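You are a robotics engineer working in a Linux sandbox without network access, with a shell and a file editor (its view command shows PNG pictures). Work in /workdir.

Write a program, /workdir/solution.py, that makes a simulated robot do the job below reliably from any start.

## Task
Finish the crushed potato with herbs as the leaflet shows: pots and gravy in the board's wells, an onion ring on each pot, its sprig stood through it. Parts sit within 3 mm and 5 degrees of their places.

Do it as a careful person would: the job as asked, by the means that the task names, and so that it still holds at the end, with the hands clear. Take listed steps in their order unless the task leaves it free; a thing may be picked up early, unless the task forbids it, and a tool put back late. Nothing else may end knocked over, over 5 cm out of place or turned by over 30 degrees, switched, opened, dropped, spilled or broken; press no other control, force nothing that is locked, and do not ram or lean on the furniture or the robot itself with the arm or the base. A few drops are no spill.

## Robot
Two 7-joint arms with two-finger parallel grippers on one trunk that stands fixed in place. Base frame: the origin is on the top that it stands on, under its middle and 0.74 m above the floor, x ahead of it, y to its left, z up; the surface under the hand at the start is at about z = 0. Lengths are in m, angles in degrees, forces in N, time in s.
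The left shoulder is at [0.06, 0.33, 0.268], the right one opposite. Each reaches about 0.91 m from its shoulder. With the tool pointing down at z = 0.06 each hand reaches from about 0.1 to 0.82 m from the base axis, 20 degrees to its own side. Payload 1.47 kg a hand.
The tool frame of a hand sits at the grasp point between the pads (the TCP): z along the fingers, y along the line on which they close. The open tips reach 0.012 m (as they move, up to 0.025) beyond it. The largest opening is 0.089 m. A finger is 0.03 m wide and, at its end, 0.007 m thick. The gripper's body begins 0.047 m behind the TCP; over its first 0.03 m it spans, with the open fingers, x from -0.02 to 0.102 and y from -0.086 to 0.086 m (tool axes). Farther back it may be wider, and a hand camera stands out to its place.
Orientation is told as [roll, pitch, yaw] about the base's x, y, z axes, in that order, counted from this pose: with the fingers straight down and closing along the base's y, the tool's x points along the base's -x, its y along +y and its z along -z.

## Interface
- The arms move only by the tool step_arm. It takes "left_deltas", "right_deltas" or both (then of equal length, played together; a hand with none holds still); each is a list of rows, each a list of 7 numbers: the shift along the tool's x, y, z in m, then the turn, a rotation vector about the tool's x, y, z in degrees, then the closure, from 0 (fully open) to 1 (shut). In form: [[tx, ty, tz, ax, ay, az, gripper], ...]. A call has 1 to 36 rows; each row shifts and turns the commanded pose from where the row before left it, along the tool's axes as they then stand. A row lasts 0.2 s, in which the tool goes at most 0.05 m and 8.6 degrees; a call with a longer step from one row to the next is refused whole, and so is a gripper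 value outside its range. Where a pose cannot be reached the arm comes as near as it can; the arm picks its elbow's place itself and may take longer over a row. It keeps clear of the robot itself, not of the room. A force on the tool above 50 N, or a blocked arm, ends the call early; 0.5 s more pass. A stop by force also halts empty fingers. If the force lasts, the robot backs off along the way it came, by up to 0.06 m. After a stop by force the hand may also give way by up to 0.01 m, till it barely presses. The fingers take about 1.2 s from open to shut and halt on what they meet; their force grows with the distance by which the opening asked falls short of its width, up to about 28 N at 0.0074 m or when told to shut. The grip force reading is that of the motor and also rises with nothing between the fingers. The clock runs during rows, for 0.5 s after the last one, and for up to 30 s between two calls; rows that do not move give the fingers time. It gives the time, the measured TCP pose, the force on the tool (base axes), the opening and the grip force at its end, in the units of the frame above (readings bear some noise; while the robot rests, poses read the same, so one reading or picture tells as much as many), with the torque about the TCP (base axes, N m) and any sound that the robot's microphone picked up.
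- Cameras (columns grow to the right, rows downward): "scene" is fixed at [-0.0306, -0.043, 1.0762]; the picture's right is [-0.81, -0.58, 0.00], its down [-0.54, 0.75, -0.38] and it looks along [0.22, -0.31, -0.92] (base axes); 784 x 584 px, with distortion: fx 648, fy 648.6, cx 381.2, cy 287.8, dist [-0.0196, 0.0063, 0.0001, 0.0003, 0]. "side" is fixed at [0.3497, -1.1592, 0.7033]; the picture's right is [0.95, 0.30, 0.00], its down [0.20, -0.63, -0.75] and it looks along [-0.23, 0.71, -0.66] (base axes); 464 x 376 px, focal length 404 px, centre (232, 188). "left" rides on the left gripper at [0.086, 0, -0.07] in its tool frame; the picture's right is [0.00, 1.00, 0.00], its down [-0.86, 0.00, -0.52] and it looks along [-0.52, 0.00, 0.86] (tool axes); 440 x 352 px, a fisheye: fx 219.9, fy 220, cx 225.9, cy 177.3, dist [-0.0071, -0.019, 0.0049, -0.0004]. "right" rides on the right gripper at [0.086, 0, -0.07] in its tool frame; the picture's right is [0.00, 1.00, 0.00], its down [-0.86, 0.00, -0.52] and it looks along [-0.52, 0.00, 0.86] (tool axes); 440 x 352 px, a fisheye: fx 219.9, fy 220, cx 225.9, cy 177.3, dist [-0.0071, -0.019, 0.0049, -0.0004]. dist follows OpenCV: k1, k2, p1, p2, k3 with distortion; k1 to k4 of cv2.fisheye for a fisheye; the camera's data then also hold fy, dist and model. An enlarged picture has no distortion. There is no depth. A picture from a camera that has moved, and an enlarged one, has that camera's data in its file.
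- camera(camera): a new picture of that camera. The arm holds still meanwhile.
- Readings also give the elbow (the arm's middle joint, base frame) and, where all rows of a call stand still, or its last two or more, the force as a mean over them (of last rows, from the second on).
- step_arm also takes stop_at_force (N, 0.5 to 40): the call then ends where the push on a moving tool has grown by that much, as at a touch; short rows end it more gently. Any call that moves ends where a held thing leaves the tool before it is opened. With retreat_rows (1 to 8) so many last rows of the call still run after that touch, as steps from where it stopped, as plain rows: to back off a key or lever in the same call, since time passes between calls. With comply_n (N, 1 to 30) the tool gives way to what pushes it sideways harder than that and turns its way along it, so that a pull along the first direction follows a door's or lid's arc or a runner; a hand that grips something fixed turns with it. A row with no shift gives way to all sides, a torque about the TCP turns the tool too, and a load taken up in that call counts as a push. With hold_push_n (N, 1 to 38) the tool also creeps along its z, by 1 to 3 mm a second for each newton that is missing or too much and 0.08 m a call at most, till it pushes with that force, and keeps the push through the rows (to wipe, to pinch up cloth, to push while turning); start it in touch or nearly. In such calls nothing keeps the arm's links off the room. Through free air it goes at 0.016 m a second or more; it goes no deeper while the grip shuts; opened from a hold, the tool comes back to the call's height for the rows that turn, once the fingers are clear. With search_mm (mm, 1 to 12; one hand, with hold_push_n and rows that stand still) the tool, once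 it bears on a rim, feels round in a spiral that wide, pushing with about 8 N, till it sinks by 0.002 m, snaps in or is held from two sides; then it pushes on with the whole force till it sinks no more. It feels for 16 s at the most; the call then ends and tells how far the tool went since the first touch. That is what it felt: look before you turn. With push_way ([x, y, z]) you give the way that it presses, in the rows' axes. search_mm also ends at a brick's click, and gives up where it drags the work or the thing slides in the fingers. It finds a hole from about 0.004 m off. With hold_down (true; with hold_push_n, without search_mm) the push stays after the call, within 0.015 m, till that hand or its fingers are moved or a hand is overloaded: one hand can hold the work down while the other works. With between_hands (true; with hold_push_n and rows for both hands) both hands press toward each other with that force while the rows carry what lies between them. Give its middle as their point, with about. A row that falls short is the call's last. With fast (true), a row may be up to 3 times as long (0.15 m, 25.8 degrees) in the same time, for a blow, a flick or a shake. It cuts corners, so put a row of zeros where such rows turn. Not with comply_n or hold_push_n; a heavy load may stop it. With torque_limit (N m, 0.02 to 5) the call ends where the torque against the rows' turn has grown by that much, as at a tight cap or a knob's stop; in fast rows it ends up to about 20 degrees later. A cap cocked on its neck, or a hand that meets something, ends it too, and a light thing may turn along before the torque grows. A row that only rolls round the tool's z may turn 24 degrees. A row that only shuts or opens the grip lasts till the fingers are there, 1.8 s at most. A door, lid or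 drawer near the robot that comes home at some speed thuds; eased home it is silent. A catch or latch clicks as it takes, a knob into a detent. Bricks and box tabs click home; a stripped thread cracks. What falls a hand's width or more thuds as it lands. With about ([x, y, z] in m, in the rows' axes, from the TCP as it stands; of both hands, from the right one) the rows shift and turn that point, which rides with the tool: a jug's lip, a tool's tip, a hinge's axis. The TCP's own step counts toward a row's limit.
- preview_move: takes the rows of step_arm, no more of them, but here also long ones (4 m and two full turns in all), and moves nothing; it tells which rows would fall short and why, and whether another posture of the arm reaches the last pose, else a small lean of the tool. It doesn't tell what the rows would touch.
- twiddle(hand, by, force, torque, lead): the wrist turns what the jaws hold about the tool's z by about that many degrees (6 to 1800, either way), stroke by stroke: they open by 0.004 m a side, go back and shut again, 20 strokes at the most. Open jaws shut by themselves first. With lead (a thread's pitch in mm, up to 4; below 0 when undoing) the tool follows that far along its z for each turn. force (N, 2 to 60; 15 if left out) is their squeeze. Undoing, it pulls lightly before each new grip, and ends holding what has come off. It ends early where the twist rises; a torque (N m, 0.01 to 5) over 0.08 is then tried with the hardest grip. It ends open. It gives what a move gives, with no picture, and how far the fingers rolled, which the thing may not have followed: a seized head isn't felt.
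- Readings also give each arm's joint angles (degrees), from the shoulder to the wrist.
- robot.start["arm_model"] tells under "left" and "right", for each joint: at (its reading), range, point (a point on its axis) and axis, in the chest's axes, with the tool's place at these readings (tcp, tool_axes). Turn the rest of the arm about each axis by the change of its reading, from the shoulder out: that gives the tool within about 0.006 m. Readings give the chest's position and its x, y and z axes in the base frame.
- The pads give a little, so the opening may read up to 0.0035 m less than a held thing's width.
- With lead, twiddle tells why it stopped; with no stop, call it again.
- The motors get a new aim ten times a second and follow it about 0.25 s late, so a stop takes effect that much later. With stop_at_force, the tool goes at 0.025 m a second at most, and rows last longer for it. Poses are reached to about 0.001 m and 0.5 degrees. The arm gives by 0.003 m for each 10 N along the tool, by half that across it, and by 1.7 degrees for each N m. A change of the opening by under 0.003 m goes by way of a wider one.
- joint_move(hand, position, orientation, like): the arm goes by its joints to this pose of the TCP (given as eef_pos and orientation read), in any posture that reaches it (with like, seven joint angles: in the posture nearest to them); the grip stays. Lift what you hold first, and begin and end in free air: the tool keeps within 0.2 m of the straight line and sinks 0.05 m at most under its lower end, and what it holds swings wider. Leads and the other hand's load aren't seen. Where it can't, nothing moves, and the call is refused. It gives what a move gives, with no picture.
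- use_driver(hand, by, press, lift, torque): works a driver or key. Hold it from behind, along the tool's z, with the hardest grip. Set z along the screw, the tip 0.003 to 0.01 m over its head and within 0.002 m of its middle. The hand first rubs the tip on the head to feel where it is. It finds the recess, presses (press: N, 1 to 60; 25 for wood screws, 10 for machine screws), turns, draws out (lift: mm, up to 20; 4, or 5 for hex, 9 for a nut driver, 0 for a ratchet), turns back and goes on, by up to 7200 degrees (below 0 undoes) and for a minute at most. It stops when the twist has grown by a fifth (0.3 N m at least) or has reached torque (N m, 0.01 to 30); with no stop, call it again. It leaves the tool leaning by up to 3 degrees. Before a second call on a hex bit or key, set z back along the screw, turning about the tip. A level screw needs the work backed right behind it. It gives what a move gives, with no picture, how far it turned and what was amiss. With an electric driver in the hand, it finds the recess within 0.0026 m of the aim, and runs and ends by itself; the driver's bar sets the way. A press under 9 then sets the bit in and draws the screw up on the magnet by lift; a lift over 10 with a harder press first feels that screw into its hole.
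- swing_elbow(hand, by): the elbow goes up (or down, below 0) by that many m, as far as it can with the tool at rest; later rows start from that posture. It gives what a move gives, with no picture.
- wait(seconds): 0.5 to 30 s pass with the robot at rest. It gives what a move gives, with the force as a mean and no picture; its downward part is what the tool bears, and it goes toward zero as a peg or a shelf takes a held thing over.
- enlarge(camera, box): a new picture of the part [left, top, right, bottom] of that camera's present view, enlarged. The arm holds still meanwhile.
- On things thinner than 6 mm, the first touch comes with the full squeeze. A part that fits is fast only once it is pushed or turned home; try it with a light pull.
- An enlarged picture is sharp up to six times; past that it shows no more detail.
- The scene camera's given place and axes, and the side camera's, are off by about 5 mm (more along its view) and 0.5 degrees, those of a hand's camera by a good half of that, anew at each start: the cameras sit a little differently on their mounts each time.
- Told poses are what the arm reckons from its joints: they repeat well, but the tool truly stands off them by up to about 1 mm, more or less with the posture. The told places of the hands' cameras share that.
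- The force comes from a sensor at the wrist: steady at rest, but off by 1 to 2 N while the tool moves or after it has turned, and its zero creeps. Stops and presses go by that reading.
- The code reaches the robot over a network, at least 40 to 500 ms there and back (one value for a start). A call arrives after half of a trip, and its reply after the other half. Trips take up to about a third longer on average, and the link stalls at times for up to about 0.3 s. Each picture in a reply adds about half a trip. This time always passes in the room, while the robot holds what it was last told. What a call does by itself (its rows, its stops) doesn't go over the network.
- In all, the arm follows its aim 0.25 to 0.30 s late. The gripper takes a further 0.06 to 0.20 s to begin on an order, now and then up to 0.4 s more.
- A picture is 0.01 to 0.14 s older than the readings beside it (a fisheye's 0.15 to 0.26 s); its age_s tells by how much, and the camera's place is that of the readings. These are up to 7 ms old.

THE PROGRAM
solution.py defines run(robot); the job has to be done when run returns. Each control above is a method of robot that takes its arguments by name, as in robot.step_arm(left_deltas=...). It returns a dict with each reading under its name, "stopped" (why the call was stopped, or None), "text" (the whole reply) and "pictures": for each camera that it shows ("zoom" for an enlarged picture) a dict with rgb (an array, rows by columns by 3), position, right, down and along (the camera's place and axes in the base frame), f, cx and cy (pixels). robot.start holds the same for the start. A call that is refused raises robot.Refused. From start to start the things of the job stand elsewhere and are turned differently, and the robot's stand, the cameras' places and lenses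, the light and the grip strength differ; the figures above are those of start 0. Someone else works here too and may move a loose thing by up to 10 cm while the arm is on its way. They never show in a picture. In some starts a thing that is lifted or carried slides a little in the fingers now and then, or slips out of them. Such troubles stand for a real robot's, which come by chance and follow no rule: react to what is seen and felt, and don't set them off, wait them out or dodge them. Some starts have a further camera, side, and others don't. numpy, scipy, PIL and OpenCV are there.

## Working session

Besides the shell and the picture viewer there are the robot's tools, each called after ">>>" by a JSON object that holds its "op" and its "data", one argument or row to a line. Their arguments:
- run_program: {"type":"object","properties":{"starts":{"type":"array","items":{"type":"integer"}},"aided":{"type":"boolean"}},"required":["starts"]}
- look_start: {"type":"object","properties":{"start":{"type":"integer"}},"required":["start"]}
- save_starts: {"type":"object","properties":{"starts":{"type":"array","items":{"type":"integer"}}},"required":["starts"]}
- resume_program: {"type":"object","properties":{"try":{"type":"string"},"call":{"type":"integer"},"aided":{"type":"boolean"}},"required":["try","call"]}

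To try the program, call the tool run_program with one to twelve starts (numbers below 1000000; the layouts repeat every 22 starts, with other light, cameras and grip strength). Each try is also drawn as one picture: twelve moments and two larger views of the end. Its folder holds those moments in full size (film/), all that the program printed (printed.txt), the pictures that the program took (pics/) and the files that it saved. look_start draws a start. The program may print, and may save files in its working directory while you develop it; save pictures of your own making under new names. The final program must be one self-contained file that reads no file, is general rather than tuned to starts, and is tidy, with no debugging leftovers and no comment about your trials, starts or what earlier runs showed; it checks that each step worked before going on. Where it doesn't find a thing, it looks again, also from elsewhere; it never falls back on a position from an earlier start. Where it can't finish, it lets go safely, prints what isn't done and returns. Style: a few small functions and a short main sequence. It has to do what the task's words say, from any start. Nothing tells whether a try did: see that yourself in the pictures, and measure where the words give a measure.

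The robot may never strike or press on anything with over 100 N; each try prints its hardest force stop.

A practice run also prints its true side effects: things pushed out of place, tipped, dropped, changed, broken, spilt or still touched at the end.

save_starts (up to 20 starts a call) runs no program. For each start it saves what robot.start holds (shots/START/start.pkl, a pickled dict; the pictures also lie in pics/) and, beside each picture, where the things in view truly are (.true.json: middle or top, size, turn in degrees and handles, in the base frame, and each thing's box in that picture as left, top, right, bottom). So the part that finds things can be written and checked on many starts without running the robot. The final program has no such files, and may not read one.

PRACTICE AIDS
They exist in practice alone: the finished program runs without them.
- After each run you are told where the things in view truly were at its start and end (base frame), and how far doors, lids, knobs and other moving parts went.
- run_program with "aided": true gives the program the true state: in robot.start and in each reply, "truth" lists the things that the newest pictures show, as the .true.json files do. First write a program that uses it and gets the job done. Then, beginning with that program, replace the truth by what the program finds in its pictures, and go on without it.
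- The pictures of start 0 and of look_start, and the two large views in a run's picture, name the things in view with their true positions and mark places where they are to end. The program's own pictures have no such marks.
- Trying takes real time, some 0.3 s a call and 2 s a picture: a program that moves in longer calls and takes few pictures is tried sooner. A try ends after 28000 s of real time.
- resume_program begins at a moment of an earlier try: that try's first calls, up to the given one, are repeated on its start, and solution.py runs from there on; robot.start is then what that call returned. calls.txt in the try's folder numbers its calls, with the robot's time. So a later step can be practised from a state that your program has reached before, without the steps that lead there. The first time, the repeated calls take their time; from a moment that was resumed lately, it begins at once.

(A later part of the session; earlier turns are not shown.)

```bash
cd /workdir && cat src/c_things.py src/h_look.py src/i_survey.py
```

```text
# ---------------------------------------------------------------- the things of the job

@dataclass(eq=False)
class Kind:
    """A sort of thing. Its origin is the middle of its foot, its z points up when it stands."""
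    body: np.ndarray          # balls that fill it
    edges: list = ()          # its outline, see edge()
    width: float = 0          # between the pads
    hold: float = 0           # height at which it is held
    below: float = 0          # how far the fingers may reach under that point
    sunk: float = 0           # how deep it stands in a hole
    keyed: bool = False       # its turn about z matters
    stride: float = 1         # how far it is carried in one go
    rough: float = .0002      # how far its outline strays from the model
    stretch: float = .004     # and by what share its size does

    @property
    def height(self):
        return self.body[:, 2:].sum(1).max()


def edge(points, out, radius=0, facing=(-.71, .71)):
    """Points along a corner that looks toward out, rounded with the radius about them.

    It shows where the cosine between out and the way to the eye lies within facing:
    by default, where it is part of the silhouette.
    """
    return np.c_[points, unit(np.gradient(points, axis=0)), unit(out + 0 * points),
                 np.tile([radius, *facing], (len(points), 1))]


def hoop(points, outward, upward, *rest):
    return edge(points, outward * unit(points - points.mean(0)) + upward * Z, *rest)


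def tube(radius, low, high, n):
    return np.vstack([edge(lattice([0], [0], np.linspace(low, high, n)), out, radius) for out in (X, Y, -X, -Y)])


def lip(radius):
    points = circle(radius, .0598, 90)
    return points + unit(points * [1, 1, 0]) * .0038 * np.exp(-((bearing(points)[:, None] + 90) / 17.5) ** 2)


def block(length, width, height, feet=0, holes=(), r=.008):
    x, y = (np.linspace(r - s / 2, s / 2 - r, int(s / .015)) for s in (length, width))
    corners = np.array([[1, 1, 2], [-1, 1, 2], [-1, -1, 2], [1, -1, 2]]) * [length, width, height] / 2
    sides = [(np.linspace(a, b, 20), unit((a + b) * [1, 1, 0])) for a, b in zip(corners, np.roll(corners, 1, 0))]
    edges = [edge(p, out + Z, *SHARP) for p, out in sides]
    edges += [edge(p - (height - feet) * Z, out - Z) for p, out in sides]
    edges += [hoop(circle(radius, height) + at * X, -1, 1, *SHARP) for at, radius in holes]
    brim = np.vstack([np.linspace(p[0], p[-1], int(norm(p[0] - p[-1]) / .007)) - .002 * (out + Z) for p, out in sides])
    body = np.r_[balls(lattice(x, y, [height - r]), r), balls(brim, .003)]
    return Kind(body, edges, keyed=True, rough=.0004, stretch=.002)


def drum(radius, heights, r):
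    return balls(np.vstack([circle(radius - r, z, 10) for z in heights]), r)


def sprig(length, stalk, r, width):
    body = np.r_[balls(lattice([0], [0], np.arange(.003, stalk, .006)), .003),
                 balls(lattice([0], [0], np.linspace(stalk + .012, length - .012, 4)), width / 2)]
    return Kind(body, [tube(r, .002, .046, 80), hoop(circle(r - .0005, .0005, 24), 1, -1, .0005)],
                width, stalk + .017, .012, .037, rough=.00015)


SHARP = 0, (-.7, 1)
BORE, PLAY = .02, .0012  # depth of the hole in the potato, and the room round a stem in it
SLOPE = np.radians(1.8)  # the lean at which a sprig is left resting in it
WELLS = (-.125, -.035, .055, .14)
BOARD = block(.36, .12, .03, .006, zip(WELLS, (.0295, .0295, .0295, .0238)))
STAND, SLATE = block(.17, .05, .028), block(.2, .075, .005)
LEAFLET = Kind(apply(turn(0, 60), balls(lattice(np.linspace(-.21, .21, 18), np.linspace(0, .3, 13), [-.01]), .02)))
POT = Kind(drum(.028, [.01, .023, .036], .009),
           [hoop(circle(.0266, .0443), 1, 1, .0012), hoop(circle(.0265, .0443), -1, 1, .0012),
            hoop(circle(.0259, .0435, 48), -1, 1, 0, (.8, 1)), hoop(circle(.0269, .0024, 48), 1, -1, .001),
            tube(.0278, .013, .042, 20)], .055, .031, .013, .012, stride=.12)
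POURER = Kind(drum(.023, [.01, .03, .05], .009),
              [hoop(lip(.0183), -1, 1, *SHARP), hoop(lip(.0206), 1, 1, *SHARP),
               hoop(circle(.0214, .0027, 48), 1, -1, .001), tube(.0232, .018, .034, 8)],
              .044, .031, .013, .012, keyed=True, stride=.12)
RING = Kind(drum(.018, [.006], .006),
            [hoop(circle(.0154, .009), 1, 1, .0032), hoop(circle(.0137, .0092), -1, 1, .0032),
             hoop(circle(.0154, .0028), 1, -1, .0032), hoop(circle(.0135, .0032, 36), -1, -1, .0032, (-.7, -.3))],
            .036, .006, .0048, rough=.0004, stretch=.025)
PARSLEY, BASIL, ROSEMARY = SPRIGS = (sprig(.082, .048, .00173, .034), sprig(.086, .048, .00177, .033),
                                     sprig(.103, .06, .0016, .023))
FINGERS = Kind(None, [edge(np.linspace(a, b, n) * [1, side, 1], Z, 0, (-1, 1)) for side in (1, -1) for a, b, n in [
    ([.014, .047, .012], [.014, .0505, .012], 10), ([.012, .0458, .012], [-.014, .0458, .012], 20),
    ([-.016, .0458, .01], [-.016, .0458, -.018], 20), ([.014, .0525, .01], [.014, .0525, 0], 10)]], stretch=0)

# Each part's step in the leaflet, its kind, what it goes on, and its place there.
PARTS = {"red pot": (2, POT, "board", [WELLS[0], 0, .018]),
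         "black pot": (2, POT, "board", [WELLS[1], 0, .018]),
         "blue pot": (2, POT, "board", [WELLS[2], 0, .018]),
         "gravy": (3, POURER, "board", [WELLS[3], 0, .018]),
         "first ring": (4, RING, "red pot", [0, 0, .045]),
         "second ring": (4, RING, "black pot", [0, 0, .045]),
         "third ring": (4, RING, "blue pot", [0, 0, .045]),
         "basil": (5, BASIL, "black pot", [0, 0, .02]),
         "parsley": (5, PARSLEY, "red pot", [0, 0, .02]),
         "rosemary": (5, ROSEMARY, "blue pot", [0, 0, .02])}
STEP, KINDS, BASE, SEAT = (dict(zip(PARTS, column)) for column in zip(*PARTS.values()))
POTS, RINGS = ([name for name in PARTS if KINDS[name] is kind] for kind in (POT, RING))
KINDS.update(board=BOARD, stand=STAND, slate=SLATE, leaflet=LEAFLET)


# ---------------------------------------------------------------- looking

LEVEL = np.array([.002, .002, .0003, .1, .1, .3])  # the doubt about a thing that stands flat
LUMPS = .0015  # how far a ring's batter may stand out


def extent(cell, name):
    return apply(cell.poses[name], KINDS[name].body)


def round_seat(cell, name):
    return apply(cell.place(name), [[0, 0, .02, .034]])


def snap(cell, arm, bodies):
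    """An enlarged view of these balls from where the arm stands."""
    view = arm.view(np.vstack([bodies[:, :3] + bodies[:, 3:] * d for d in np.r_[np.eye(3), -np.eye(3)]]))
    view.screen = np.vstack([apply(a.tool, hand_balls(a.opening)[:-4] + FRINGE) for a in cell.arms])
    return view


def measure(cell, name, views, *doubts, frame=None, held=False):
    """Correct a thing's pose by one fit for each doubt, if it is seen; tell what share of its outline is."""
    kind = KINDS[name]
    others = [extent(cell, n) + [0, 0, 0, LUMPS * (n in RINGS)] for n in cell.poses if n not in (name, "leaflet")]
    for doubt in doubts:
        pose = cell.poses[name]
        screen = np.vstack([*others, apply(pose, kind.body[-2:]) if kind in SPRIGS else TRUNK])
        in_hole = not held and lean(pose) < 35 and pose[2, 3] > .003
        pose, share = fit(views, kind, pose, pose @ shift(kind.hold / 2 * Z) if frame is None else frame,
                          np.array(doubt), screen, pose[2, 3] + kind.sunk if in_hole else -1)
        if share > SEEN:
            cell.poses[name] = pose
    return share


def measure_seat(cell, name, views, doubt=LEVEL):
    """Whether what a part goes on is seen. All that is plated goes along, as no two views agree exactly."""
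    before, others = cell.place(name), {"board", *filter(cell.is_placed, PARTS)} - {BASE[name]}
    share = measure(cell, BASE[name], views, doubt, frame=before)
    for other in others:
        cell.poses[other] = shift((cell.place(name) - before)[:3, 3] * [1, 1, 0]) @ cell.poses[other]
    return share > SEEN


def go_to_see(cell, arm, name, slant, before=None):
    """Bring the camera to a slant above a thing, and well to the side of an earlier view."""
    kind, pose = KINDS[name], cell.poses[name]
    points = apply(pose, kind.body[3:8, :3] if kind in SPRIGS else circle(.012, kind.hold, 8))

    def dislike(direction):
        cost = ((np.degrees(np.arccos(direction[2])) - slant) / 12) ** 2
        if before:
            a, b = (unit(np.cross(pose[:3, 2], d)) for d in (direction, before.eye - points.mean(0)))
            cost += 2.5 * (a @ b) ** 4 / (1.1 - (a @ b) ** 2)
        return cost

    travel(cell, arm, viewpoint(cell, arm, points, dislike, [name, BASE[name], *RINGS]))


def two_views(cell, arm, name, subjects, before=None):
    """For each set of balls, enlarged views from two sides of a part."""
    upright = lean(cell.poses[name]) < 35
    slant, shots = (60 if upright else 26) if KINDS[name] in SPRIGS else (26 if upright else 45), []
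    for _ in range(2):
        go_to_see(cell, arm, name, slant, shots[0][0] if shots else before)
        shots.append([snap(cell, arm, bodies) for bodies in subjects])
    return zip(*shots)


def guesses(kind, pose):
    """A round part as last known, then turned, higher, lower and tipped; if it lies, facing every way."""
    if lean(pose) > 60:
        middle = kind.height / 2 * Z
        return shift(apply(pose, middle)) @ turn(2, np.arange(0, 360, 15)) @ turn(1, 90) @ shift(-middle)
    tipped = [twist(tilt * way) for tilt in (16, 32) for way in circle(1, 0, tilt // 3)]
    changes = [*turn(2, [0, 120, 240] if kind.keyed else [0]), shift(.012 * Z), shift(-.012 * Z), *tipped]
    return pose @ shift(kind.height * Z) @ changes @ shift(-kind.height * Z)


def measure_from(cell, name, views, starts, *doubts):
    """Measure a thing from several poses that it may have, and keep the best fit."""
    most, best = 0, cell.poses[name]
    for start in starts:
        if most < SURE or lean(start) > 60:
            cell.poses[name] = start
            share = measure(cell, name, [copy(view) for view in views], *doubts)
            if share > most + .04:
                most, best = share, cell.poses[name]
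    cell.poses[name] = best
    return most


def gauge_round(cell, name, views):
    kind = KINDS[name]
    share = measure_from(cell, name, views, guesses(kind, cell.poses[name]),
                         [.004, .004, .002, 7, 7, .01], [.001, .001, .001, 1, 1, 100 if kind.keyed else .01])
    if lean(cell.poses[name]) < 7:  # nothing here props a part up so slightly: it stands flat
        cell.poses[name] = pointed(cell.poses[name] @ shift(kind.height * Z), Z) @ shift(-kind.height * Z)
        measure(cell, name, views, [.001, .001, .001, .01, .01, 1])
        cell.poses[name][2, 3] *= cell.poses[name][2, 3] > .0025
    return share


def gauge_sprig(cell, name, views):
    pose = cell.poses[name]
    if cell.is_placed(name):  # it tips about the middle of its hole, so the stem's offset above the ring tells its lean
        place = cell.poses[name] = cell.place(name)
        doubts = ([.0004, .0004, .0002, tip, tip, .01] for tip in (4, 1.5))
        return measure(cell, name, views, *doubts, frame=place @ shift(BORE / 2 * Z))
    if lean(pose) < 35:
        return measure(cell, name, views, [.003, .003, .0002, 1.5, 1.5, .01])
    mosaic, looks = Mosaic(views), LOOKS[name]
    looks = replace(looks, marks=looks.marks + 2 * looks.marks[-1:])  # from nearby the stem counts more
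    starts = [pose] + [mosaic.match(looks, *apply(pose, looks.middle), tilt)[0] for tilt in range(60, 181, 30)]
    return measure_from(cell, name, views, starts, [.003, .003, .005, 5, 5, .01], [.002, .002, .002, 2, 2, .01])


def inspect(cell, arm, name):
    """Measure a part from two sides; where it is at its place, measure it against what it sits on."""
    kind, pose, bodies = KINDS[name], cell.poses[name], extent(cell, name)
    at_place = cell.is_placed(name)
    if at_place:
        bodies = np.r_[round_seat(cell, name), bodies[:7] if kind in SPRIGS else bodies]
    elif kind in SPRIGS and lean(pose) > 35:
        bodies = balls(apply(pose, kind.hold * Z) + circle(kind.hold, 0, 12), .003)
    park(cell, cell.other(arm))
    views, = two_views(cell, arm, name, [bodies])
    if at_place and not measure_seat(cell, name, views):
        raise Setback(f"the {BASE[name]} is not where it was")
    if at_place and BASE[name] in POTS:
        measure(cell, "board", [copy(view) for view in views], LEVEL, frame=cell.place(name))
    if not (gauge_sprig if kind in SPRIGS else gauge_round)(cell, name, views) > SEEN:
        raise Setback(f"the {name} is not where it was")


def recheck(cell, arm, name):
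    if measure(cell, name, [snap(cell, arm, extent(cell, name))], [.0007, .0007, .0003, .3, .3, .5]) < .7 * SEEN:
        raise Setback(f"the {name} has been moved")


def sight_in_hand(cell, arm, name, watched, looseness):
    """Measure the held part and its seat in one frame; if watched, with the other hand's camera too."""
    subjects = extent(cell, name), round_seat(cell, name)
    part, seat = (snap(cell, arm, bodies) for bodies in subjects)
    part.slack = seat.slack = .0002
    views = [part] if measure_seat(cell, name, [seat]) else []
    if watched or not views:
        with suppress(Setback):
            parts, seats = two_views(cell, cell.other(arm), name, subjects, part)
            for seat in seats:
                seat.slack = .002
            if measure_seat(cell, name, seats, LEVEL / (10 if views else 1)):
                views += map(View.like, parts, seats)
                measure(cell, "board", seats, LEVEL, frame=cell.place(name))
    grip = shift(apply(cell.poses[name], KINDS[name].hold * Z)) @ turn(2, bearing(arm.tool[:, 1]) - 90)
    share = measure(cell, name, views, looseness * np.array([.0015, .0005, .002, 2, 4, 2]), frame=grip, held=True)
    return share > SEEN and (len(views) > 1 or not watched)


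def seated(cell, name, share):
    """Whether a part, as last measured, is within this share of the tolerances, on its seat and over its well."""
    kind, base, pose, place = KINDS[name], BASE[name], cell.poses[name], cell.place(name)
    offset = apply(pose - place, kind.height / 2 * Z) * [1, 1, .5]
    play = (cell.poses[base] - cell.place(base))[:2, 3] if base in POTS else 0
    angle = norm(spin(between(place, pose))) if kind.keyed else lean(between(place, pose))
    limit = .0024 if kind is RING else .003  # a ring's lumps blur its middle
    return max(norm(offset) / limit, norm(offset[:2] + play) / .0031, angle / 4.6) < share


# ---------------------------------------------------------------- finding

PITCH, CORNER, SIZE = .004, np.array([-.15, -1]), np.array([198, 500])
GRID = np.c_[CORNER + PITCH * lattice(*map(range, SIZE)), np.zeros(SIZE.prod())].reshape(*SIZE, 3)
LOW = ["top", "slate"]
CLEAR, FAINT = .42, .25  # scores at which a thing counts as found on the first look and on the second

# Bounds on brightness, red against green and green against blue, as logarithms relative to the bare top.
COLOURS = {"potato": (-.45, .25, -.01, .13, .16, .45), "wood": (-.8, -.12, .12, .33, .17, .5),
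           "brown": (-1.25, -.7, .2, .45, .24, .6), "paper": (-.3, .3, -.06, .08, -.04, .12),
           "red": (-2.5, -.5, .46, 1.5, -.02, .42), "blue": (-2, -.4, -.28, .12, -.45, -.08),
           "black": [(-1.7, -.6, -.04, .16, -.06, .11), (-2.5, -1.2, .1, .45, .01, .3)],  # on the top or on wood
           "gravy": [(-2.5, -.9, .35, 1.4, .04, .38), (-1.3, 0, .035, .45, -.04, .16)],  # dull or glaring
           "green": (-2.2, -.4, -.7, -.1, .52, 1.2), "grey-green": (-2.2, -.5, -.6, .04, .09, .55),
           "pale green": (-1.6, 0, -.5, -.025, .07, .9), "purple": (-2.5, -.8, .14, 1, -.7, -.06),
           "pale purple": (-2.2, -.25, .06, 1, -.6, .01)}


@dataclass
class Looks:
    """How a thing looks from afar: a patch of colour, and marks (colour, weight, points) round it."""
    colour: str
    middle: np.ndarray
    radius: float
    rests: list  # how it may stand or lie: (what may bear it, height of the patch, tilt)
    marks: list


def patch(colour, length, width, height):
    inside = lattice(np.linspace(-1, 1, 12), np.linspace(-1, 1, 5), [1])
    border = inside[abs(inside[:, :2]).max(1) == 1]
    return Looks(colour, height * Z, length / 3, [(LOW, height, 0)],
                 [(colour, 1, np.r_[inside, border, border] * [length / 2 - .004, width / 2 - .004, height]),
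                  (colour, -.7, border * [length / 2 + .008, width / 2 + .008, height])])


def disc(colour, radii, height, floors, weight, *marks):
    return Looks(colour, height * Z, radii[-1], [(bearers, floor + height, 0) for bearers, floor in floors],
                 [(colour, weight, np.vstack([circle(r, height, 12) for r in radii])),
                  (colour, -weight, circle(radii[-1] + .011, height, 16)), *marks])


def barrel(colour, weight, kind, wall, *marks):
    """A vessel on its side."""
    middle, r = kind.height / 2, kind.width / 2
    return Looks(colour, middle * Z, .025, [(["top"], r, 90), (["board"], r + .027, 80)],
                 [(colour, weight, wall), (colour, -weight, circle(.07, middle, 16)), *marks])


def herb(colour, weight, stem, kind):
    crown, low = kind.body[-4:, :3], kind.width / 2
    middle = crown.mean(0)
    leaves = np.vstack([circle(low / 4, z, 4) for z in np.linspace(crown[0, 2] - .004, crown[-1, 2] + .004, 5)])
    floors = (LOW, .002), (["board", "stand"], .03), (POTS + RINGS, .069)
    rests = [(bearers, floor + low, tilt) for bearers, floor in floors for tilt in (90, 120)]
    return Looks(colour, middle, .014, rests + [(["stand"], middle[2] + .006, 0), (POTS + RINGS, middle[2] + .038, 0)],
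                 [(colour, weight, leaves), (colour, -weight, circle(.03, middle[2], 8)),
                  (stem, .6, kind.body[:7, :3])])


ABOVE = patch("brown", .137, .045, 0).marks  # the leaflet's picture of the board from above
ON_SHEET = turn(0, 60) @ shift([.1265, .0635, 0])
FLOORS = (LOW, 0), (["board"], .018), (["board"], .03)
GLAZES, WALL = ("red", "blue", "black"), np.r_[circle(.027, .024, 16), circle(.027, .035, 16)]
LOOKS = {"board": patch("wood", .36, .12, .03),
         "leaflet": Looks("brown", ON_SHEET[:3, 3], .04, [(LOW, ON_SHEET[2, 3], 0)],
                          [("brown", .7, apply(ON_SHEET, ABOVE[0][2])), ("paper", .3, apply(ON_SHEET, ABOVE[1][2])),
                           ("brown", .3, apply(ON_SHEET, ABOVE[0][2] / 2 - .152 * X))]),
         "stand": patch("wood", .17, .05, .028),
         "slate": patch("black", .2, .075, .005),
         **{glaze + " pot": disc("potato", (.012, .021), .043, FLOORS, .44,
                                 (glaze, 1.5, WALL), (glaze, -1.5, circle(.018, .043, 12))) for glaze in GLAZES},
         "gravy": disc("gravy", (.005, .012), .058, FLOORS, 1.2),
         **{name: disc("tan", (.0145,), .009, [(LOW, .002), (["board", "stand"], .03), (POTS, .063)], 1.4,
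                       ("tan", -.8, circle(.003, .009, 4)))
            for name in RINGS},
         "parsley": herb("green", 2, "pale green", PARSLEY),
         "rosemary": herb("grey-green", 1.3, "tan", ROSEMARY),
         "basil": herb("purple", 1.3, "pale purple", BASIL)}
ENDS = ("potato", 2, circle(.015, .043, 12)), ("potato", -2, circle(.015, 0, 12))
FALLEN = {glaze + " pot": barrel(glaze, 1.2, POT, POT.body[:, :3], *ENDS) for glaze in GLAZES}
FALLEN["gravy"] = barrel("cream", 1.7, POURER, POURER.body[:, :3])
# What shows in the colour of a thing sought later.
MIMICS = {"red pot": "gravy", "parsley": "grey-green", **dict.fromkeys(RINGS, "tan")}


def grid_cell(points):
    return np.rint((points[..., :2] - CORNER) / PITCH).astype(int)


def colour_maps(view, top):
    """How much each pixel is of each colour; top holds points that mostly lie on the bare top."""
    rgb = cv2.GaussianBlur(view.picture["rgb"].astype("f4"), (0, 0), .6)
    white = rgb[tuple(view.project(top).astype(int).T[::-1])]
    white = np.median(white[white[:, 2] >= np.median(white[:, 2])], 0)
    r, g, b = np.log((rgb / white + .12) / 1.12).transpose(2, 0, 1)
    ridges = cv2.morphologyEx(rgb @ ((X - Z) / white), cv2.MORPH_TOPHAT, np.ones((7, 7)))
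    features, sharpness = np.array([g, g, r - g, r - g, g - b, g - b]), np.float32([[[5, -5, 16, -16, 16, -16]]]).T
    depths = {name: ((features - np.float32(bounds).reshape(-1, 6, 1, 1)) * sharpness).min(1).max(0)
              for name, bounds in COLOURS.items()}
    depths["tan"] = np.float32(14 * ridges - 1)  # the colour of wood, but in narrow ridges
    depths["cream"] = np.minimum(depths["paper"], 100 * (g - b) + 12 * g - 70 * abs(r - g + .01) - .8)  # lit china
    return {name: np.clip(.5 + depth, 0, 1) for name, depth in depths.items()}


class Mosaic:
    """Wide views taken together."""

    def __init__(self, views):
        weights = np.array([[view.shows(row + .02 * Z) / norm(row - view.eye) ** 2 for row in GRID] for view in views])
        self.maps = [colour_maps(view, GRID[w > w.max() / 2] + .02 * Z) for view, w in zip(views, weights)]
        self.views, self.weights = views, weights / (weights.sum(0) + 2)

    def share(self, colour, points):
        """The share of the views that see this colour at each point, the nearer ones counting more."""
        total, cells = np.zeros(points.shape[:-1]), np.clip(grid_cell(points), 0, SIZE - 1)
        for view, weight, maps in zip(self.views, self.weights[:, cells[..., 0], cells[..., 1]], self.maps):
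            pixels = view.project(points[weight > 0])
            total[weight > 0] += weight[weight > 0] * map_coordinates(maps[colour], pixels.T[::-1], order=1)
        return total

    def erase(self, colour, bodies):
        for view, maps in zip(self.views, self.maps):
            for *centre, r in bodies[view.shows(bodies[:, :3])]:
                size = 3 + int(view.picture["f"] * r / norm(centre - view.eye))
                cv2.circle(maps[colour], view.project(centre).astype(int).tolist(), size, 0, -1)

    def spots(self, looks, ground):
        """Patches that may be the thing, where the ground is of a sort that bears it."""
        for bearers, height, tilt in looks.rests:
            layer, possible = np.zeros(SIZE), np.isin(ground, bearers)
            layer[possible] = self.share(looks.colour, GRID[possible] + height * Z)
            blob = np.subtract(*(cv2.GaussianBlur(layer, (0, 0), k * looks.radius / PITCH) for k in (.8, 1.6)))
            for _ in range(4):
                spot = GRID.reshape(-1, 3)[blob.argmax()]
                yield blob.max(), *spot[:2], height, tilt
                blob[norm(GRID - spot) < 2 * looks.radius] = -1

    def match(self, looks, x, y, height, tilt):
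        """The pose near this spot at which the marks agree best with the views, and its score."""
        best, steps = np.array([0, 0, 0, tilt]), np.array([looks.radius / 4, looks.radius / 4, 10, 12])
        for turns in (18, 2, 2, 2, 2):
            tilts = (-1, 0, 1) if tilt and turns < 18 else [0]
            tries = best + steps * lattice(range(-2, 3), range(-2, 3), range(-turns, turns + 1), tilts)
            poses = turn(1, tries[:, 3]) @ shift(-looks.middle)
            poses[:, :2, 3] += tries[:, :2]
            poses = shift([x, y, height]) @ turn(2, tries[:, 2]) @ poses
            scores = sum(weight * self.share(colour, np.einsum("nij,mj->nmi", poses[:, :3], balls(points, 1))).mean(1)
                         for colour, weight, points in looks.marks)
            best, steps = tries[scores.argmax()], steps / 2
        return poses[scores.argmax()], scores.max() - .002 * best[3]

    def find(self, variants, ground):
        """The best pose and its score; later looks are tried only while the thing is not clearly found."""
        matches = []
        for looks in variants:
            if all(score < CLEAR for _, score in matches):
                matches += [self.match(looks, *spot[1:]) for spot in sorted(self.spots(looks, ground))[-7:]]
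        return max(matches, key=itemgetter(1))


def ground_map(cell, but):
    """For each cell of the grid, the name of the topmost thing there; far beside the job, none."""
    names = sorted(set(cell.poses) - {but}, key=lambda name: extent(cell, name)[:, 2].max())
    middle = np.mean([T[1, 3] for name, T in cell.poses.items() if name in ("board", "leaflet")] or [0])
    ground = np.uint8(abs(GRID[..., 1] - middle) < .63)
    for i, name in enumerate(names, 2):
        for ball in extent(cell, name):
            cv2.circle(ground, grid_cell(ball)[::-1].tolist(), int(ball[3] / PITCH + 2), i, -1)
    return np.array(["", "top", *names])[ground]


def orient_board(views, pose, before):
    """The wells tell the board's two ends apart; once known, it is not taken to have turned right round."""
    ends = [T for T in pose @ turn(2, [0, 180]) if before is None or T[:, 0] @ before[:, 0] >= 0]
    views = sorted(views, key=lambda view: norm(view.eye - pose[:3, 3]))[:5]
    fits = [(*fit(views, BOARD, T, T, 2 * LEVEL), T) for T in ends]
    fitted, share, rough = max(fits, key=itemgetter(1))
    return fitted if share > SEEN else rough


def find_all(cell, views, enough):
    """Replace the poses by those that these wide views show.

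    Parts in their places hide each other, so they go with what they sit on until seen elsewhere or from nearby.
    """
    placed = [name for name in PARTS if cell.is_placed(name)]
    mosaic, before, cell.poses = Mosaic(views), cell.poses.get("board"), {}
    for name, looks in sorted(LOOKS.items(), key=lambda item: item[0] in placed):
        if name not in cell.done:
            variants = [looks, FALLEN[name]] if name in FALLEN and name not in placed else [looks]
            pose, score = mosaic.find(variants, ground_map(cell, name))
            if score > (CLEAR if name in placed else enough):
                cell.poses[name] = orient_board(views, pose, before) if name == "board" else pose
        if name == "board" and name in cell.poses:
            for part in placed:
                cell.poses[part] = cell.place(part)
        for other in MIMICS.keys() & cell.poses:
            mosaic.erase(MIMICS[other], extent(cell, other))


def overview(cell, arm):
    """Wide views of the arm's half of the top, from other places each time."""
    park(cell, cell.other(arm))
    arm.grip(OPEN)
    views = []
    for station in [(.03, .64, 100), (.33, .66, 45), (.34, .43, 0), (.34, .2, 0), (.25, .04, -45)]:
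        x, y, heading = station + cell.random.uniform(-1, 1, 3) * [.025, .03, 8]
        q = postures(arm.side, shift([x, arm.side * y, .3]) @ attitude(arm.side * heading, 10))
        with suppress(Setback):
            travel(cell, arm, q[strain(q).argmin()])
            views.append(arm.view())
            views[-1].screen = np.r_[TRUNK, arm.shape()[1], cell.other(arm).shape()[1]] + FRINGE
    arm.calibrate(views)
    return views


def survey(cell):
    """Find all things, looking again while one is missing."""
    views = []
    for enough in CLEAR, FAINT:
        views += [view for arm in cell.arms for view in overview(cell, arm)]
        if not views:
            raise Setback("no place to look from")
        find_all(cell, views, enough)
        missing = [name for name in LOOKS if name not in cell.poses]
        if not missing:
            return
    if set(missing) - {"slate"}:
        raise Setback("not found: " + ", ".join(missing))
```

```bash
cd /workdir && ls runs | tail -10 && ls runs/045_start149* && cat runs/045_start149*/printed.txt | head -60 && cat ev.sh && cat dev.py spy.py mkseed.py mk.sh
```

```text
044_start2006
044_start2007
045_start143
045_start144
045_start145
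045_start146
045_start147
045_start148
045_start149
045_start150
calls.txt
end.pkl
events.txt
film
film.png
log.pkl
pics
printed.txt
solution.py
surveys.pkl
cd /workdir; for d in runs/$1_*; do echo "== ${d#*start} $(tail -1 $d/events.txt) redo:$(grep -c -E ' pick (bas|par|ros)' $d/events.txt)"; grep -E '!!|has shifted|WRONG|not found|DROP|REFUSED|STOP|SOUND|differs|lower False|sight_in_hand False' $d/events.txt | cut -c1-${2:-130}; cat $d/printed.txt | tail -8; done
import time,sys
import builtins,re
def ev(*a):
    with open('events.txt','a') as f: builtins.print('%5.0f'%STATE.get('t',0),re.sub(r"np.float64|np\.|[(),']|(?<= ) +","",' '.join(map(str,a))),file=f)
print=ev
def traced(f,say):
    def g(*a,**k):
        t=time.process_time()
        try: r=f(*a,**k)
        except Setback as e: ev('  !!',f.__name__,e); raise
        ev(f.__name__,say(r,*a),'cpu %.0f'%(time.process_time()-t));return r
    return g
def off(cell,name):
    e=between(cell.place(name),cell.poses[name]);s='seat %s lean %.1f yaw %.1f'%((1e3*e[:3,3]).round(1),lean(e),bearing(e[:,0])) if norm(e[:3,3])<.02 else 'at %s lean %.0f'%(cell.poses[name][:3,3].round(3),lean(cell.poses[name]))
    if BASE[name] in POTS and s[0]=='s': s+=' well %.1f'%(1e3*norm(apply(cell.poses[name],KINDS[name].height/2*Z)[:2]-cell.place(BASE[name])[:2,3]))
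    if TRUE:
        t=truly(cell,name);s+=' | err %s tilt %.1f'%((1e3*(apply(cell.poses[name],[0,0,t['size'][2]/2])-t['centre'])).round(1),t['tilt'])
    return s+' share %.2f'%LOG[-1]['share']
SURVEYS=[]
def said_survey(r,cell,views,enough):
    SURVEYS.append(dict(truth=alltrue(),poses=dict(cell.poses),done=set(cell.done),before=STATE['before'],views=[(v.small,v.pose.copy(),v.screen,np.zeros(2),.0007) for v in views]))
    pickle.dump(SURVEYS,open('surveys.pkl','wb'))
    bad=[]
    for n in cell.poses if TRUE else []:
        if n!='leaflet':
            t=truly(cell,n);e=norm(apply(cell.poses[n],[0,0,t['size'][2]/2])-t['centre'])
            if e>.012: bad.append('%s off %d tilt %d z %d'%(n,1e3*e,t['tilt'],1e3*t['centre'][2]))
    return [n for n in LOOKS if n not in cell.poses],'WRONG' if bad else '',bad
_fa=find_all
def find_all(cell,*a): STATE['before']=dict(cell.poses);return _fa(cell,*a)
find_all=traced(find_all,said_survey)
inspect=traced(inspect,lambda r,c,a,n:(a.hand,n,off(c,n)))
sight_in_hand=traced(sight_in_hand,lambda r,c,a,n,*_:(r,off(c,n)))
choose_move=traced(choose_move,lambda m,*_:(m.name,m.arm and m.arm.hand,round(m.cost,1),m.final))
pick=traced(pick,lambda r,c,m:(m.name,m.arm.opening))
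lower=traced(lower,lambda r,c,a,n,g:(bool(r),round(1e3*(c.poses[n][2,3]-g[2,3]),1)))
put=traced(put,lambda *_:'')
_run=run
def run(robot):
    spy=Spy(robot)
    try: _run(spy)
    except Exception: traceback.print_exc()
    spy.camera(camera='scene')
    pickle.dump(LOG,open('log.pkl','wb'));pickle.dump(SURVEYS,open('surveys.pkl','wb'));pickle.dump(alltrue(),open('end.pkl','wb'))
_survey0=survey
def survey(cell):
    k=len(cell.done);STATE['stuck']=STATE.get('stuck',0)+1 if STATE.get('k')==k else 0;STATE['k']=k
    if STATE['stuck']>4: raise Setback('enough')
    _survey0(cell)
import pickle,traceback
np.set_printoptions(precision=4,suppress=True,linewidth=200)
LOG=[];TRUE={};STATE={}
class Spy:
    def __init__(s,r): s.r=r;s.start=r.start;s.Refused=r.Refused;s.note(r.start)
    def note(s,r):
        if 'clock' in r: STATE['t']=r['clock']
        for n in {t['name'] for t in r.get('truth',[])}:
            new=[t for t in r['truth'] if t['name']==n]
            if n=='onion ring' and len(new)<3: new+= sorted(TRUE.get(n,[]),key=lambda o:-min(norm(np.subtract(o['centre'],t['centre'])) for t in new))[:3-len(new)]
            TRUE[n]=new
    def __getattr__(s,k):
        def f(**kw):
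            try: r=getattr(s.r,k)(**kw)
            except s.Refused as e: print('REFUSED',k,e,{a:np.round(b,3) if a!='hand' and a!='camera' else b for a,b in kw.items()}); raise
            s.note(r)
            if k=='joint_move':
                d=np.array(r[kw['hand']+'_joint angles'])-kw['like'];d=abs(np.r_[d[0]+d[2],d[1],d[3:]] if abs(kw['like'][1])<6 else d).max()
                if d>15: print('  posture differs',np.round(kw['like']),np.round(r[kw['hand']+'_joint angles']))
            if r['stopped'] and 'as was asked' not in r['stopped']: print('  STOP',r['clock'],r['stopped'])
            for a in r:
                if 'sound' in a or 'heard' in a: print('  SOUND',r['clock'],r[a])
            return r
        return f
def alltrue(): return [t for v in TRUE.values() for t in v]
def truly(cell,name):
    key='ring' if 'ring' in name else name
    return min((t for t in alltrue() if TN.get(t['name'])==key),key=lambda t:norm(t['centre']-cell.poses[name][:3,3]))

_view=Arm.view
def _v(self,points=None):
    v=_view(self,points);v.picture['hand']=self.hand;v.picture['tool']=self.tool;v.picture['opening']=self.opening
    STATE['n']=STATE.get('n',0)+1;v.picture['png']=cv2.imencode('.jpg',v.picture['rgb'],[cv2.IMWRITE_JPEG_QUALITY,98,cv2.IMWRITE_JPEG_SAMPLING_FACTOR,cv2.IMWRITE_JPEG_SAMPLING_FACTOR_444])[1];v.small={k:x for k,x in v.picture.items() if k!='rgb'};return v
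Arm.view=_v
_measure=measure
def measure(cell,name,views,*doubts,frame=None,held=False):
    e=dict(tag=[f.name for f in traceback.extract_stack() if not f.name.startswith("measure")][-1],t=STATE['t'],name=name,poses=dict(cell.poses),truth=alltrue(),views=[(v.small,v.pose.copy(),v.screen,v.slip,v.slack) for v in views],args=(doubts[0],frame,held),tools=[a.tool for a in cell.arms])
    e['share']=_measure(cell,name,views,*doubts,frame=frame,held=held);e['after']=cell.poses[name];LOG.append(e);return e['share']
"""mkseed.py RUN INDEX: seed the memory as it was before that survey"""
import pickle,sys
s=pickle.load(open(f'/workdir/runs/{sys.argv[1]}/surveys.pkl','rb'))[int(sys.argv[2])]
open('/workdir/seed.py','w').write(f'''
SEED={ {k:v.tolist() for k,v in s['before'].items()} }
_init=Cell.__init__
def init(s,r):
    _init(s,r);s.poses={{k:np.array(v) for k,v in SEED.items()}};s.done=set({sorted(s['done'])})
Cell.__init__=init
''');print(sorted(s['done']))
cd /workdir
if [ "$1" = final ]; then cat src/*.py > solution.py; else cat src/*.py devtruth.py spy.py dev.py $1 > solution.py; fi
python -c "import solution" && python -m pyflakes solution.py 2>/dev/null | head; echo built
```

```bash
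cd /workdir && cat src/a_geom.py src/f_arm.py src/d_view.py src/e_fit.py
```

```text
"""Plate the potato tasting board: pots, gravy, onion rings, then the sprigs.

Lengths are in metres, angles in degrees, poses are 4 x 4 matrices in the base frame.
"""
from contextlib import suppress
from copy import copy
from dataclasses import dataclass, replace
from functools import cached_property
from operator import attrgetter, itemgetter

import cv2
import numpy as np
from scipy.ndimage import map_coordinates
from scipy.sparse.csgraph import shortest_path
from scipy.spatial.distance import cdist
from scipy.spatial.transform import Rotation

X, Y, Z = np.eye(3)


class Setback(Exception):
    """A step did not work out; the robot has to look again."""


# ---------------------------------------------------------------- geometry

def turn(axis, degrees):
    """Rotation about axis 0, 1 or 2; a stack of them for an array of angles."""
    a, i, j = np.radians(degrees), (axis + 1) % 3, (axis + 2) % 3
    T = np.tile(np.eye(4), np.shape(a) + (1, 1))
    T[..., i, i] = T[..., j, j] = np.cos(a)
    T[..., j, i], T[..., i, j] = np.sin(a), -np.sin(a)
    return T


def shift(vector):
    T = np.eye(4)
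    T[:3, 3] = vector
    return T


def twist(rotvec):
    T = np.eye(4)
    T[:3, :3] = Rotation.from_rotvec(rotvec, degrees=True).as_matrix()
    return T


def spin(T):
    return Rotation.from_matrix(T[:3, :3]).as_rotvec(degrees=True)


def between(a, b):
    """Pose b as seen from pose a."""
    return np.linalg.inv(a) @ b


def apply(T, points):
    """Move points by a pose; a fourth column (a ball's radius) is kept."""
    points = np.array(points, float)
    points[..., :3] = points[..., :3] @ T[:3, :3].T + T[:3, 3]
    return points


def norm(v):
    return np.sqrt(np.einsum("...i,...i", v, v))


def unit(v):
    return v / (norm(v)[..., None] + 1e-12)


def wrap(degrees):
    return (degrees + 180) % 360 - 180


def bearing(v):
    return np.degrees(np.arctan2(v[..., 1], v[..., 0]))


def lean(T):
    return np.degrees(np.arccos(np.clip(T[2, 2], -1, 1)))


def stands(T):
    """Whether a thing is on its foot or on its head."""
    return not 35 < lean(T) < 145


def pointed(T, axis):
    """The pose turned the shortest way so that its z lies along the axis."""
    pivot = np.cross(T[:3, 2], axis)
    angle = np.degrees(np.arctan2(norm(pivot), T[:3, 2] @ axis))
    return T @ twist(T[:3, :3].T @ unit(pivot) * angle)


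def lattice(*axes):
    return np.stack(np.meshgrid(*axes, indexing="ij"), -1).reshape(-1, len(axes)).astype(float)


def circle(radius, z, n=72):
    a = np.linspace(-np.pi, np.pi, n, endpoint=False)
    return np.stack([radius * np.cos(a), radius * np.sin(a), z + 0 * a], 1)


def balls(points, radius):
    return np.c_[points, np.full(len(points), radius)]


def gap(a, b):
    """Smallest distance between two sets of balls."""
    return ((cdist(a[:, :3], b[:, :3]) - b[:, 3]).min(1) - a[:, 3]).min()


# ---------------------------------------------------------------- one arm

class Arm:
    def __init__(self, robot, hand):
        self.robot, self.hand, self.side = robot, hand, 1 if hand == "left" else -1
        self.closure, self.mount, self.shunned = 0., MOUNT, []
        self.errand = self.load = None  # the move that it is on, and the balls of what it holds
        self.read(robot.start)
        self.lens = robot.camera(camera=hand)["pictures"][hand]
        self.offset = (self.tool @ MOUNT)[:3, 3] - self.lens["position"]

    def read(self, reply):
        """Keep the readings of a reply and tell why the call stopped, if it did."""
        roll, pitch, yaw = reply[self.hand + "_orientation"]
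        self.tool = shift(reply[self.hand + "_eef_pos"]) @ turn(2, yaw) @ turn(1, pitch) @ turn(0, roll) @ turn(1, 180)
        self.joints = np.array(reply[self.hand + "_joint angles"])
        self.opening = reply[self.hand + "_grip_width"]
        return reply["stopped"]

    def play(self, rows, **options):
        for i in range(0, len(rows), 36):
            deltas = [[*map(float, row), self.closure] for row in rows[i:i + 36]]
            stopped = self.read(self.robot.step_arm(**{self.hand + "_deltas": deltas}, **options))
            if stopped:
                return stopped

    def glide(self, goal, touch=None):
        """Go in a straight line; with touch (N), slowly and only until something is met."""
        step = between(self.tool, goal)
        n = int(max(norm(step[:3, 3]) / (.003 if touch else .02), norm(spin(step)) / 5)) + 1
        rows = [np.r_[step[:3, 3] @ twist(spin(step) * i / n)[:3, :3], spin(step)] / n for i in range(n)]
        return self.play(rows, **({"stop_at_force": touch} if touch else {}))

    def go(self, goal):
        stopped = self.glide(goal)
        if stopped or norm((goal - self.tool)[:3, 3]) > .004 or norm(spin(between(goal, self.tool))) > 2:
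            raise Setback(stopped or f"the {self.hand} arm fell short")

    def rise(self, height):
        self.glide(shift(height * Z) @ self.tool)

    def grip(self, opening):
        self.closure = float(1 - opening / OPEN)
        self.play(np.zeros((2, 6)))

    def holds(self, width):
        return self.closure == 1 and abs(self.opening - width) < min(.007, .8 * width)

    def swing(self, joints, halvings=2):
        """Go to a posture by the joints, in halves where it is refused as a whole; tell what stopped it."""
        goal = forward(self.side, joints)[0]
        angles = Rotation.from_matrix((goal @ turn(1, 180))[:3, :3]).as_euler("xyz", degrees=True)
        try:
            return self.read(self.robot.joint_move(hand=self.hand, position=goal[:3, 3].tolist(),
                                                   orientation=angles.tolist(), like=joints.tolist()))
        except self.robot.Refused as why:
            if not halvings:
                return str(why)
        return self.swing((self.joints + joints) / 2, halvings - 1) or self.swing(joints, halvings - 1)

    def shape(self, joints=None, opening=None):
        """The tool's pose and balls round the fingers, the hand, its load and the links, in this order."""
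        tool, links = forward(self.side, self.joints if joints is None else joints)
        hand = hand_balls(self.opening if opening is None else opening)
        return tool, np.r_[apply(tool, hand if self.load is None else np.r_[hand, self.load]), links]

    def calibrate(self, views):
        """Find how the camera really sits on the hand from its open fingers, and correct the views."""
        own = [View(view.picture, MOUNT, slack=1e-5) for view in views]
        error, share = fit(own, FINGERS, np.eye(4), np.eye(4), np.array([.003, .003, .004, .3, .3, .3]))
        before, self.mount = self.mount, between(error, MOUNT) if share > SEEN else self.mount
        for view in views:
            view.pose[:] = view.pose @ between(before, self.mount)

    def view(self, points=None):
        """A picture from the hand's camera, enlarged round the points if any are given."""
        if points is None:
            picture = self.robot.camera(camera=self.hand)["pictures"][self.hand]
        else:
            size = np.array(self.lens["rgb"].shape[1::-1])
            pixels = View(self.lens, self.tool @ self.mount).project(points)
            box = np.r_[np.clip(pixels.min(0) - 18, 0, size - 30), np.clip(pixels.max(0) + 18, 30, size)]
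            picture = self.robot.enlarge(camera=self.hand, box=box.astype(int).tolist())["pictures"]["zoom"]
        told = shift(picture["position"] + self.offset)
        told[:3, :3] = np.c_[picture["right"], picture["down"], picture["along"]]
        return View(picture, told @ between(MOUNT, self.mount))


# ---------------------------------------------------------------- pictures

class View:
    """A picture, the camera's pose, and balls for whatever may stand in the line of sight."""

    def __init__(self, picture, pose, slack=.0007):
        self.picture, self.pose, self.eye, self.screen = picture, pose, pose[:3, 3], np.zeros((0, 4))
        self.slip, self.slack = np.zeros(2), slack  # its known shift in pixels, and the doubt left in metres

    def project(self, points):
        p, d = self.picture, (points - self.eye) @ self.pose[:3, :3]
        if p.get("model") == "fisheye":
            angle = np.minimum(np.arctan2(norm(d[..., :2])[..., None], d[..., 2:]), 1.6)
            flat = unit(d[..., :2]) * angle * np.polyval([*p["dist"][::-1], 1], angle ** 2)
        else:
            flat = d[..., :2] / np.maximum(d[..., 2:], 1e-3)
        return flat * [p["f"], p.get("fy", p["f"])] + [p["cx"] - .5, p["cy"] - .5] + self.slip

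    def like(self, other):
        """This view with the shift that was found for another picture from the same spot."""
        self.slip, self.slack = other.slip * self.picture["f"] / other.picture["f"], other.slack
        return self

    def shows(self, points):
        size = np.array(self.picture["rgb"].shape[1::-1])
        inside = (abs(self.project(points) - size / 2) < size / 2 - 5).all(1)
        return inside & (unit(points - self.eye) @ self.pose[:3, 2] > .52) & ~hidden(self.eye, points, self.screen)

    @cached_property
    def slopes(self):
        """For twelve directions, how fast the colour changes and how much that is like an edge (0 to 1)."""
        tone = np.log(cv2.GaussianBlur(self.picture["rgb"].astype("f4"), (0, 0), 1) + 20)
        tone += 1.5 * (tone - tone.mean(2, keepdims=True))
        dy, dx = np.gradient(tone, axis=(0, 1))
        slope = np.array([norm(x * dx + y * dy) for x, y, _ in circle(1, 0, 24)[:12].tolist()])
        return slope, slope / (slope + np.roll(slope, 6, 0) + 2 * np.median(slope) + .003)


def hidden(eye, points, screen):
    """Which points have one of the balls between them and the eye."""
    to_ball = screen[:, :3] - eye
    along = unit(points - eye) @ to_ball.T
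    miss = (to_ball ** 2).sum(1) - along ** 2
    return ((miss < screen[:, 3] ** 2) & (along > .04) & (along < norm(points - eye)[:, None] - .004)).any(1)


# ---------------------------------------------------------------- measuring

SEEN, SURE = .45, .8  # shares of its outline that must show for a thing to count as seen, and as seen beyond doubt


def outline(edges, eye):
    """The points of these edges that show from the eye, and their tangents."""
    points, tangent, out, radius, low, high = np.split(np.vstack(edges), [3, 6, 9, 10, 11], 1)
    across = unit(np.cross(tangent, eye - points))
    facing = (np.cross(across, tangent) * out).sum(1, keepdims=True)
    inside = ((out * points)[:, :2].sum(1) < 0) & (eye[2] < points[:, 2])  # a hollow seen from beneath
    points = points + radius * across * np.sign((across * out).sum(1, keepdims=True))
    return np.stack([points, points + .0005 * tangent])[:, ((facing >= low) & (facing <= high))[:, 0] & ~inside]


def trace(view, pose, line):
    """An outline's pixels, their normals, and the nearest of the twelve directions."""
    pixels, ahead = view.project(apply(pose, line))
    normals = unit(ahead - pixels)[:, ::-1] * [1, -1]
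    return pixels, normals, np.rint(bearing(normals) / 15).astype(int) % 12


def slide_search(view, poses, line, pivot, span):
    """For each pose, the best score of its outline when slid over the picture, and that slide."""
    step = int(span / 11) + 1
    slides = lattice(*[np.arange(-11, 12) * step] * 2).astype(int)
    maps = np.array([cv2.dilate(m, np.ones((step + 1 | 1,) * 2)) for m in view.slopes[1]])
    maps = np.pad(maps, [(0, 0), (1, 1), (1, 1)])
    home = view.project(apply(poses[0], pivot))
    for pose in poses:
        pixels, _, way = trace(view, pose, line[:, ::1 + len(line[0]) // 120])
        back = home - view.project(apply(pose, pivot))
        u, v = np.clip(np.rint(pixels + back + 1).astype(int) + slides[:, None], 0, np.array(maps.shape[:0:-1]) - 1).T
        scores = maps[way[:, None], v, u].mean(0) - .1 * (norm(slides) / span) ** 2
        yield scores.max(), *(back + slides[scores.argmax()])


def nearest_edges(view, pose, line, span):
    """How many pixels along its normal each point of an outline has to go to an edge, and how clear that is."""
    pixels, normals, way = trace(view, pose, line)
    steps = np.arange(-int(2 * span) - 2, int(2 * span) + 3)
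    u, v = (pixels + steps[:, None, None] * normals).T
    slope, clear = (map_coordinates(m, [way[:, None] + 0 * u, v, u], order=1) for m in view.slopes)
    before, here, after = slope[:, :-2], slope[:, 1:-1], slope[:, 2:]
    clear = clear[:, 1:-1] * (here > before) * (here >= after)
    exact = steps[1:-1] + (after - before) / np.maximum(4 * here - 2 * before - 2 * after, 1e-6)
    best = np.arange(len(u)), (clear ** 2 / (1 + (steps[1:-1] / span) ** 2)).argmax(1)
    return exact[best], clear[best]


def fit(views, kind, pose, frame, doubt, screen=np.zeros((0, 4)), floor=-1):
    """The pose at which a thing's outline lies on the views' edges, and the share of it that does.

    doubt tells how far the thing may be off along and about the axes of the frame.
    Nothing shows behind the screen or below the floor; the share is NaN if that leaves nothing to see.
    Each view may be shifted by its slack, and keeps that shift if the fit is good.
    """
    def moved(x):
        size = np.diag(1 + x[6] * kind.stretch * np.array([1, 1, 1, 0]))
        return frame @ shift(x[:3] * doubt[:3]) @ twist(x[3:6] * doubt[3:]) @ size @ between(frame, pose)

    def visible(view, T):
        line = outline(kind.edges, apply(np.linalg.inv(T), view.eye))
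        points = apply(T, line[0])
        return line[:, view.shows(points) & (points[:, 2] > floor) & ~hidden(view.eye, points, screen)]

    views = [view for view in views if len(visible(view, pose)[0]) > 15]
    if not views:
        return pose, np.nan
    lines, slips = [visible(view, pose) for view in views], np.array([view.slip for view in views])
    scales = np.array([view.picture["f"] / ((frame[:3, 3] - view.eye) @ view.pose[:3, 2]) for view in views])
    slacks = np.array([[view.slack] for view in views]) * scales[:, None]

    tries = np.r_[np.zeros((1, 7)), np.random.default_rng(0).normal(size=(120, 7))]
    found = np.array([list(slide_search(view, list(map(moved, tries)), line, between(pose, frame)[:3, 3],
                                        2.5 * (max(doubt[:3]) + view.slack) * scale))
                      for view, line, scale in zip(views, lines, scales)])
    best = (found[..., 0].mean(0) - .004 * (tries ** 2).sum(1)).argmax()
    x = np.r_[tries[best], (found[:, best, 1:] / slacks).ravel()]

    for span in (5, 4, 3, 2, 2, 1.5, 1.5, 1.5):
        A, b, hits = [np.eye(len(x))], [-x], []
        for i, view in enumerate(views):
            view.slip = slips[i] + x[7 + 2 * i:9 + 2 * i] * slacks[i]
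            line, noise = visible(view, moved(x)), np.hypot(.5, kind.rough * scales[i])
            pixels, normals, _ = trace(view, moved(x), line)
            miss, clear = nearest_edges(view, moved(x), line, span * noise)
            J = np.zeros((len(miss), len(x)))
            J[:, 7 + 2 * i:9 + 2 * i] = normals * slacks[i]
            for k, dx in enumerate(np.eye(7) * 1e-3):
                J[:, k] = ((view.project(apply(moved(x[:7] + dx), line[0])) - pixels) * normals).sum(1) * 1e3
            weight = .5 * clear / np.hypot(noise, 2 * miss ** 2 / (span * noise) / span)
            A.append(J * weight[:, None])
            b.append(miss * weight)
            hits.extend((abs(miss) < 1.5 * noise) & (clear > .5))
        x = x + np.linalg.lstsq(np.vstack(A), np.concatenate(b), rcond=None)[0]

    share = sum(hits) / max(len(hits), 20) * (abs(x).max() < 4.5)
    for view, slip in zip(views, slips):
        view.slip, view.slack = (view.slip, .0002) if share > SEEN else (slip, view.slack)
    return moved(np.r_[x[:6], 0]), share
```

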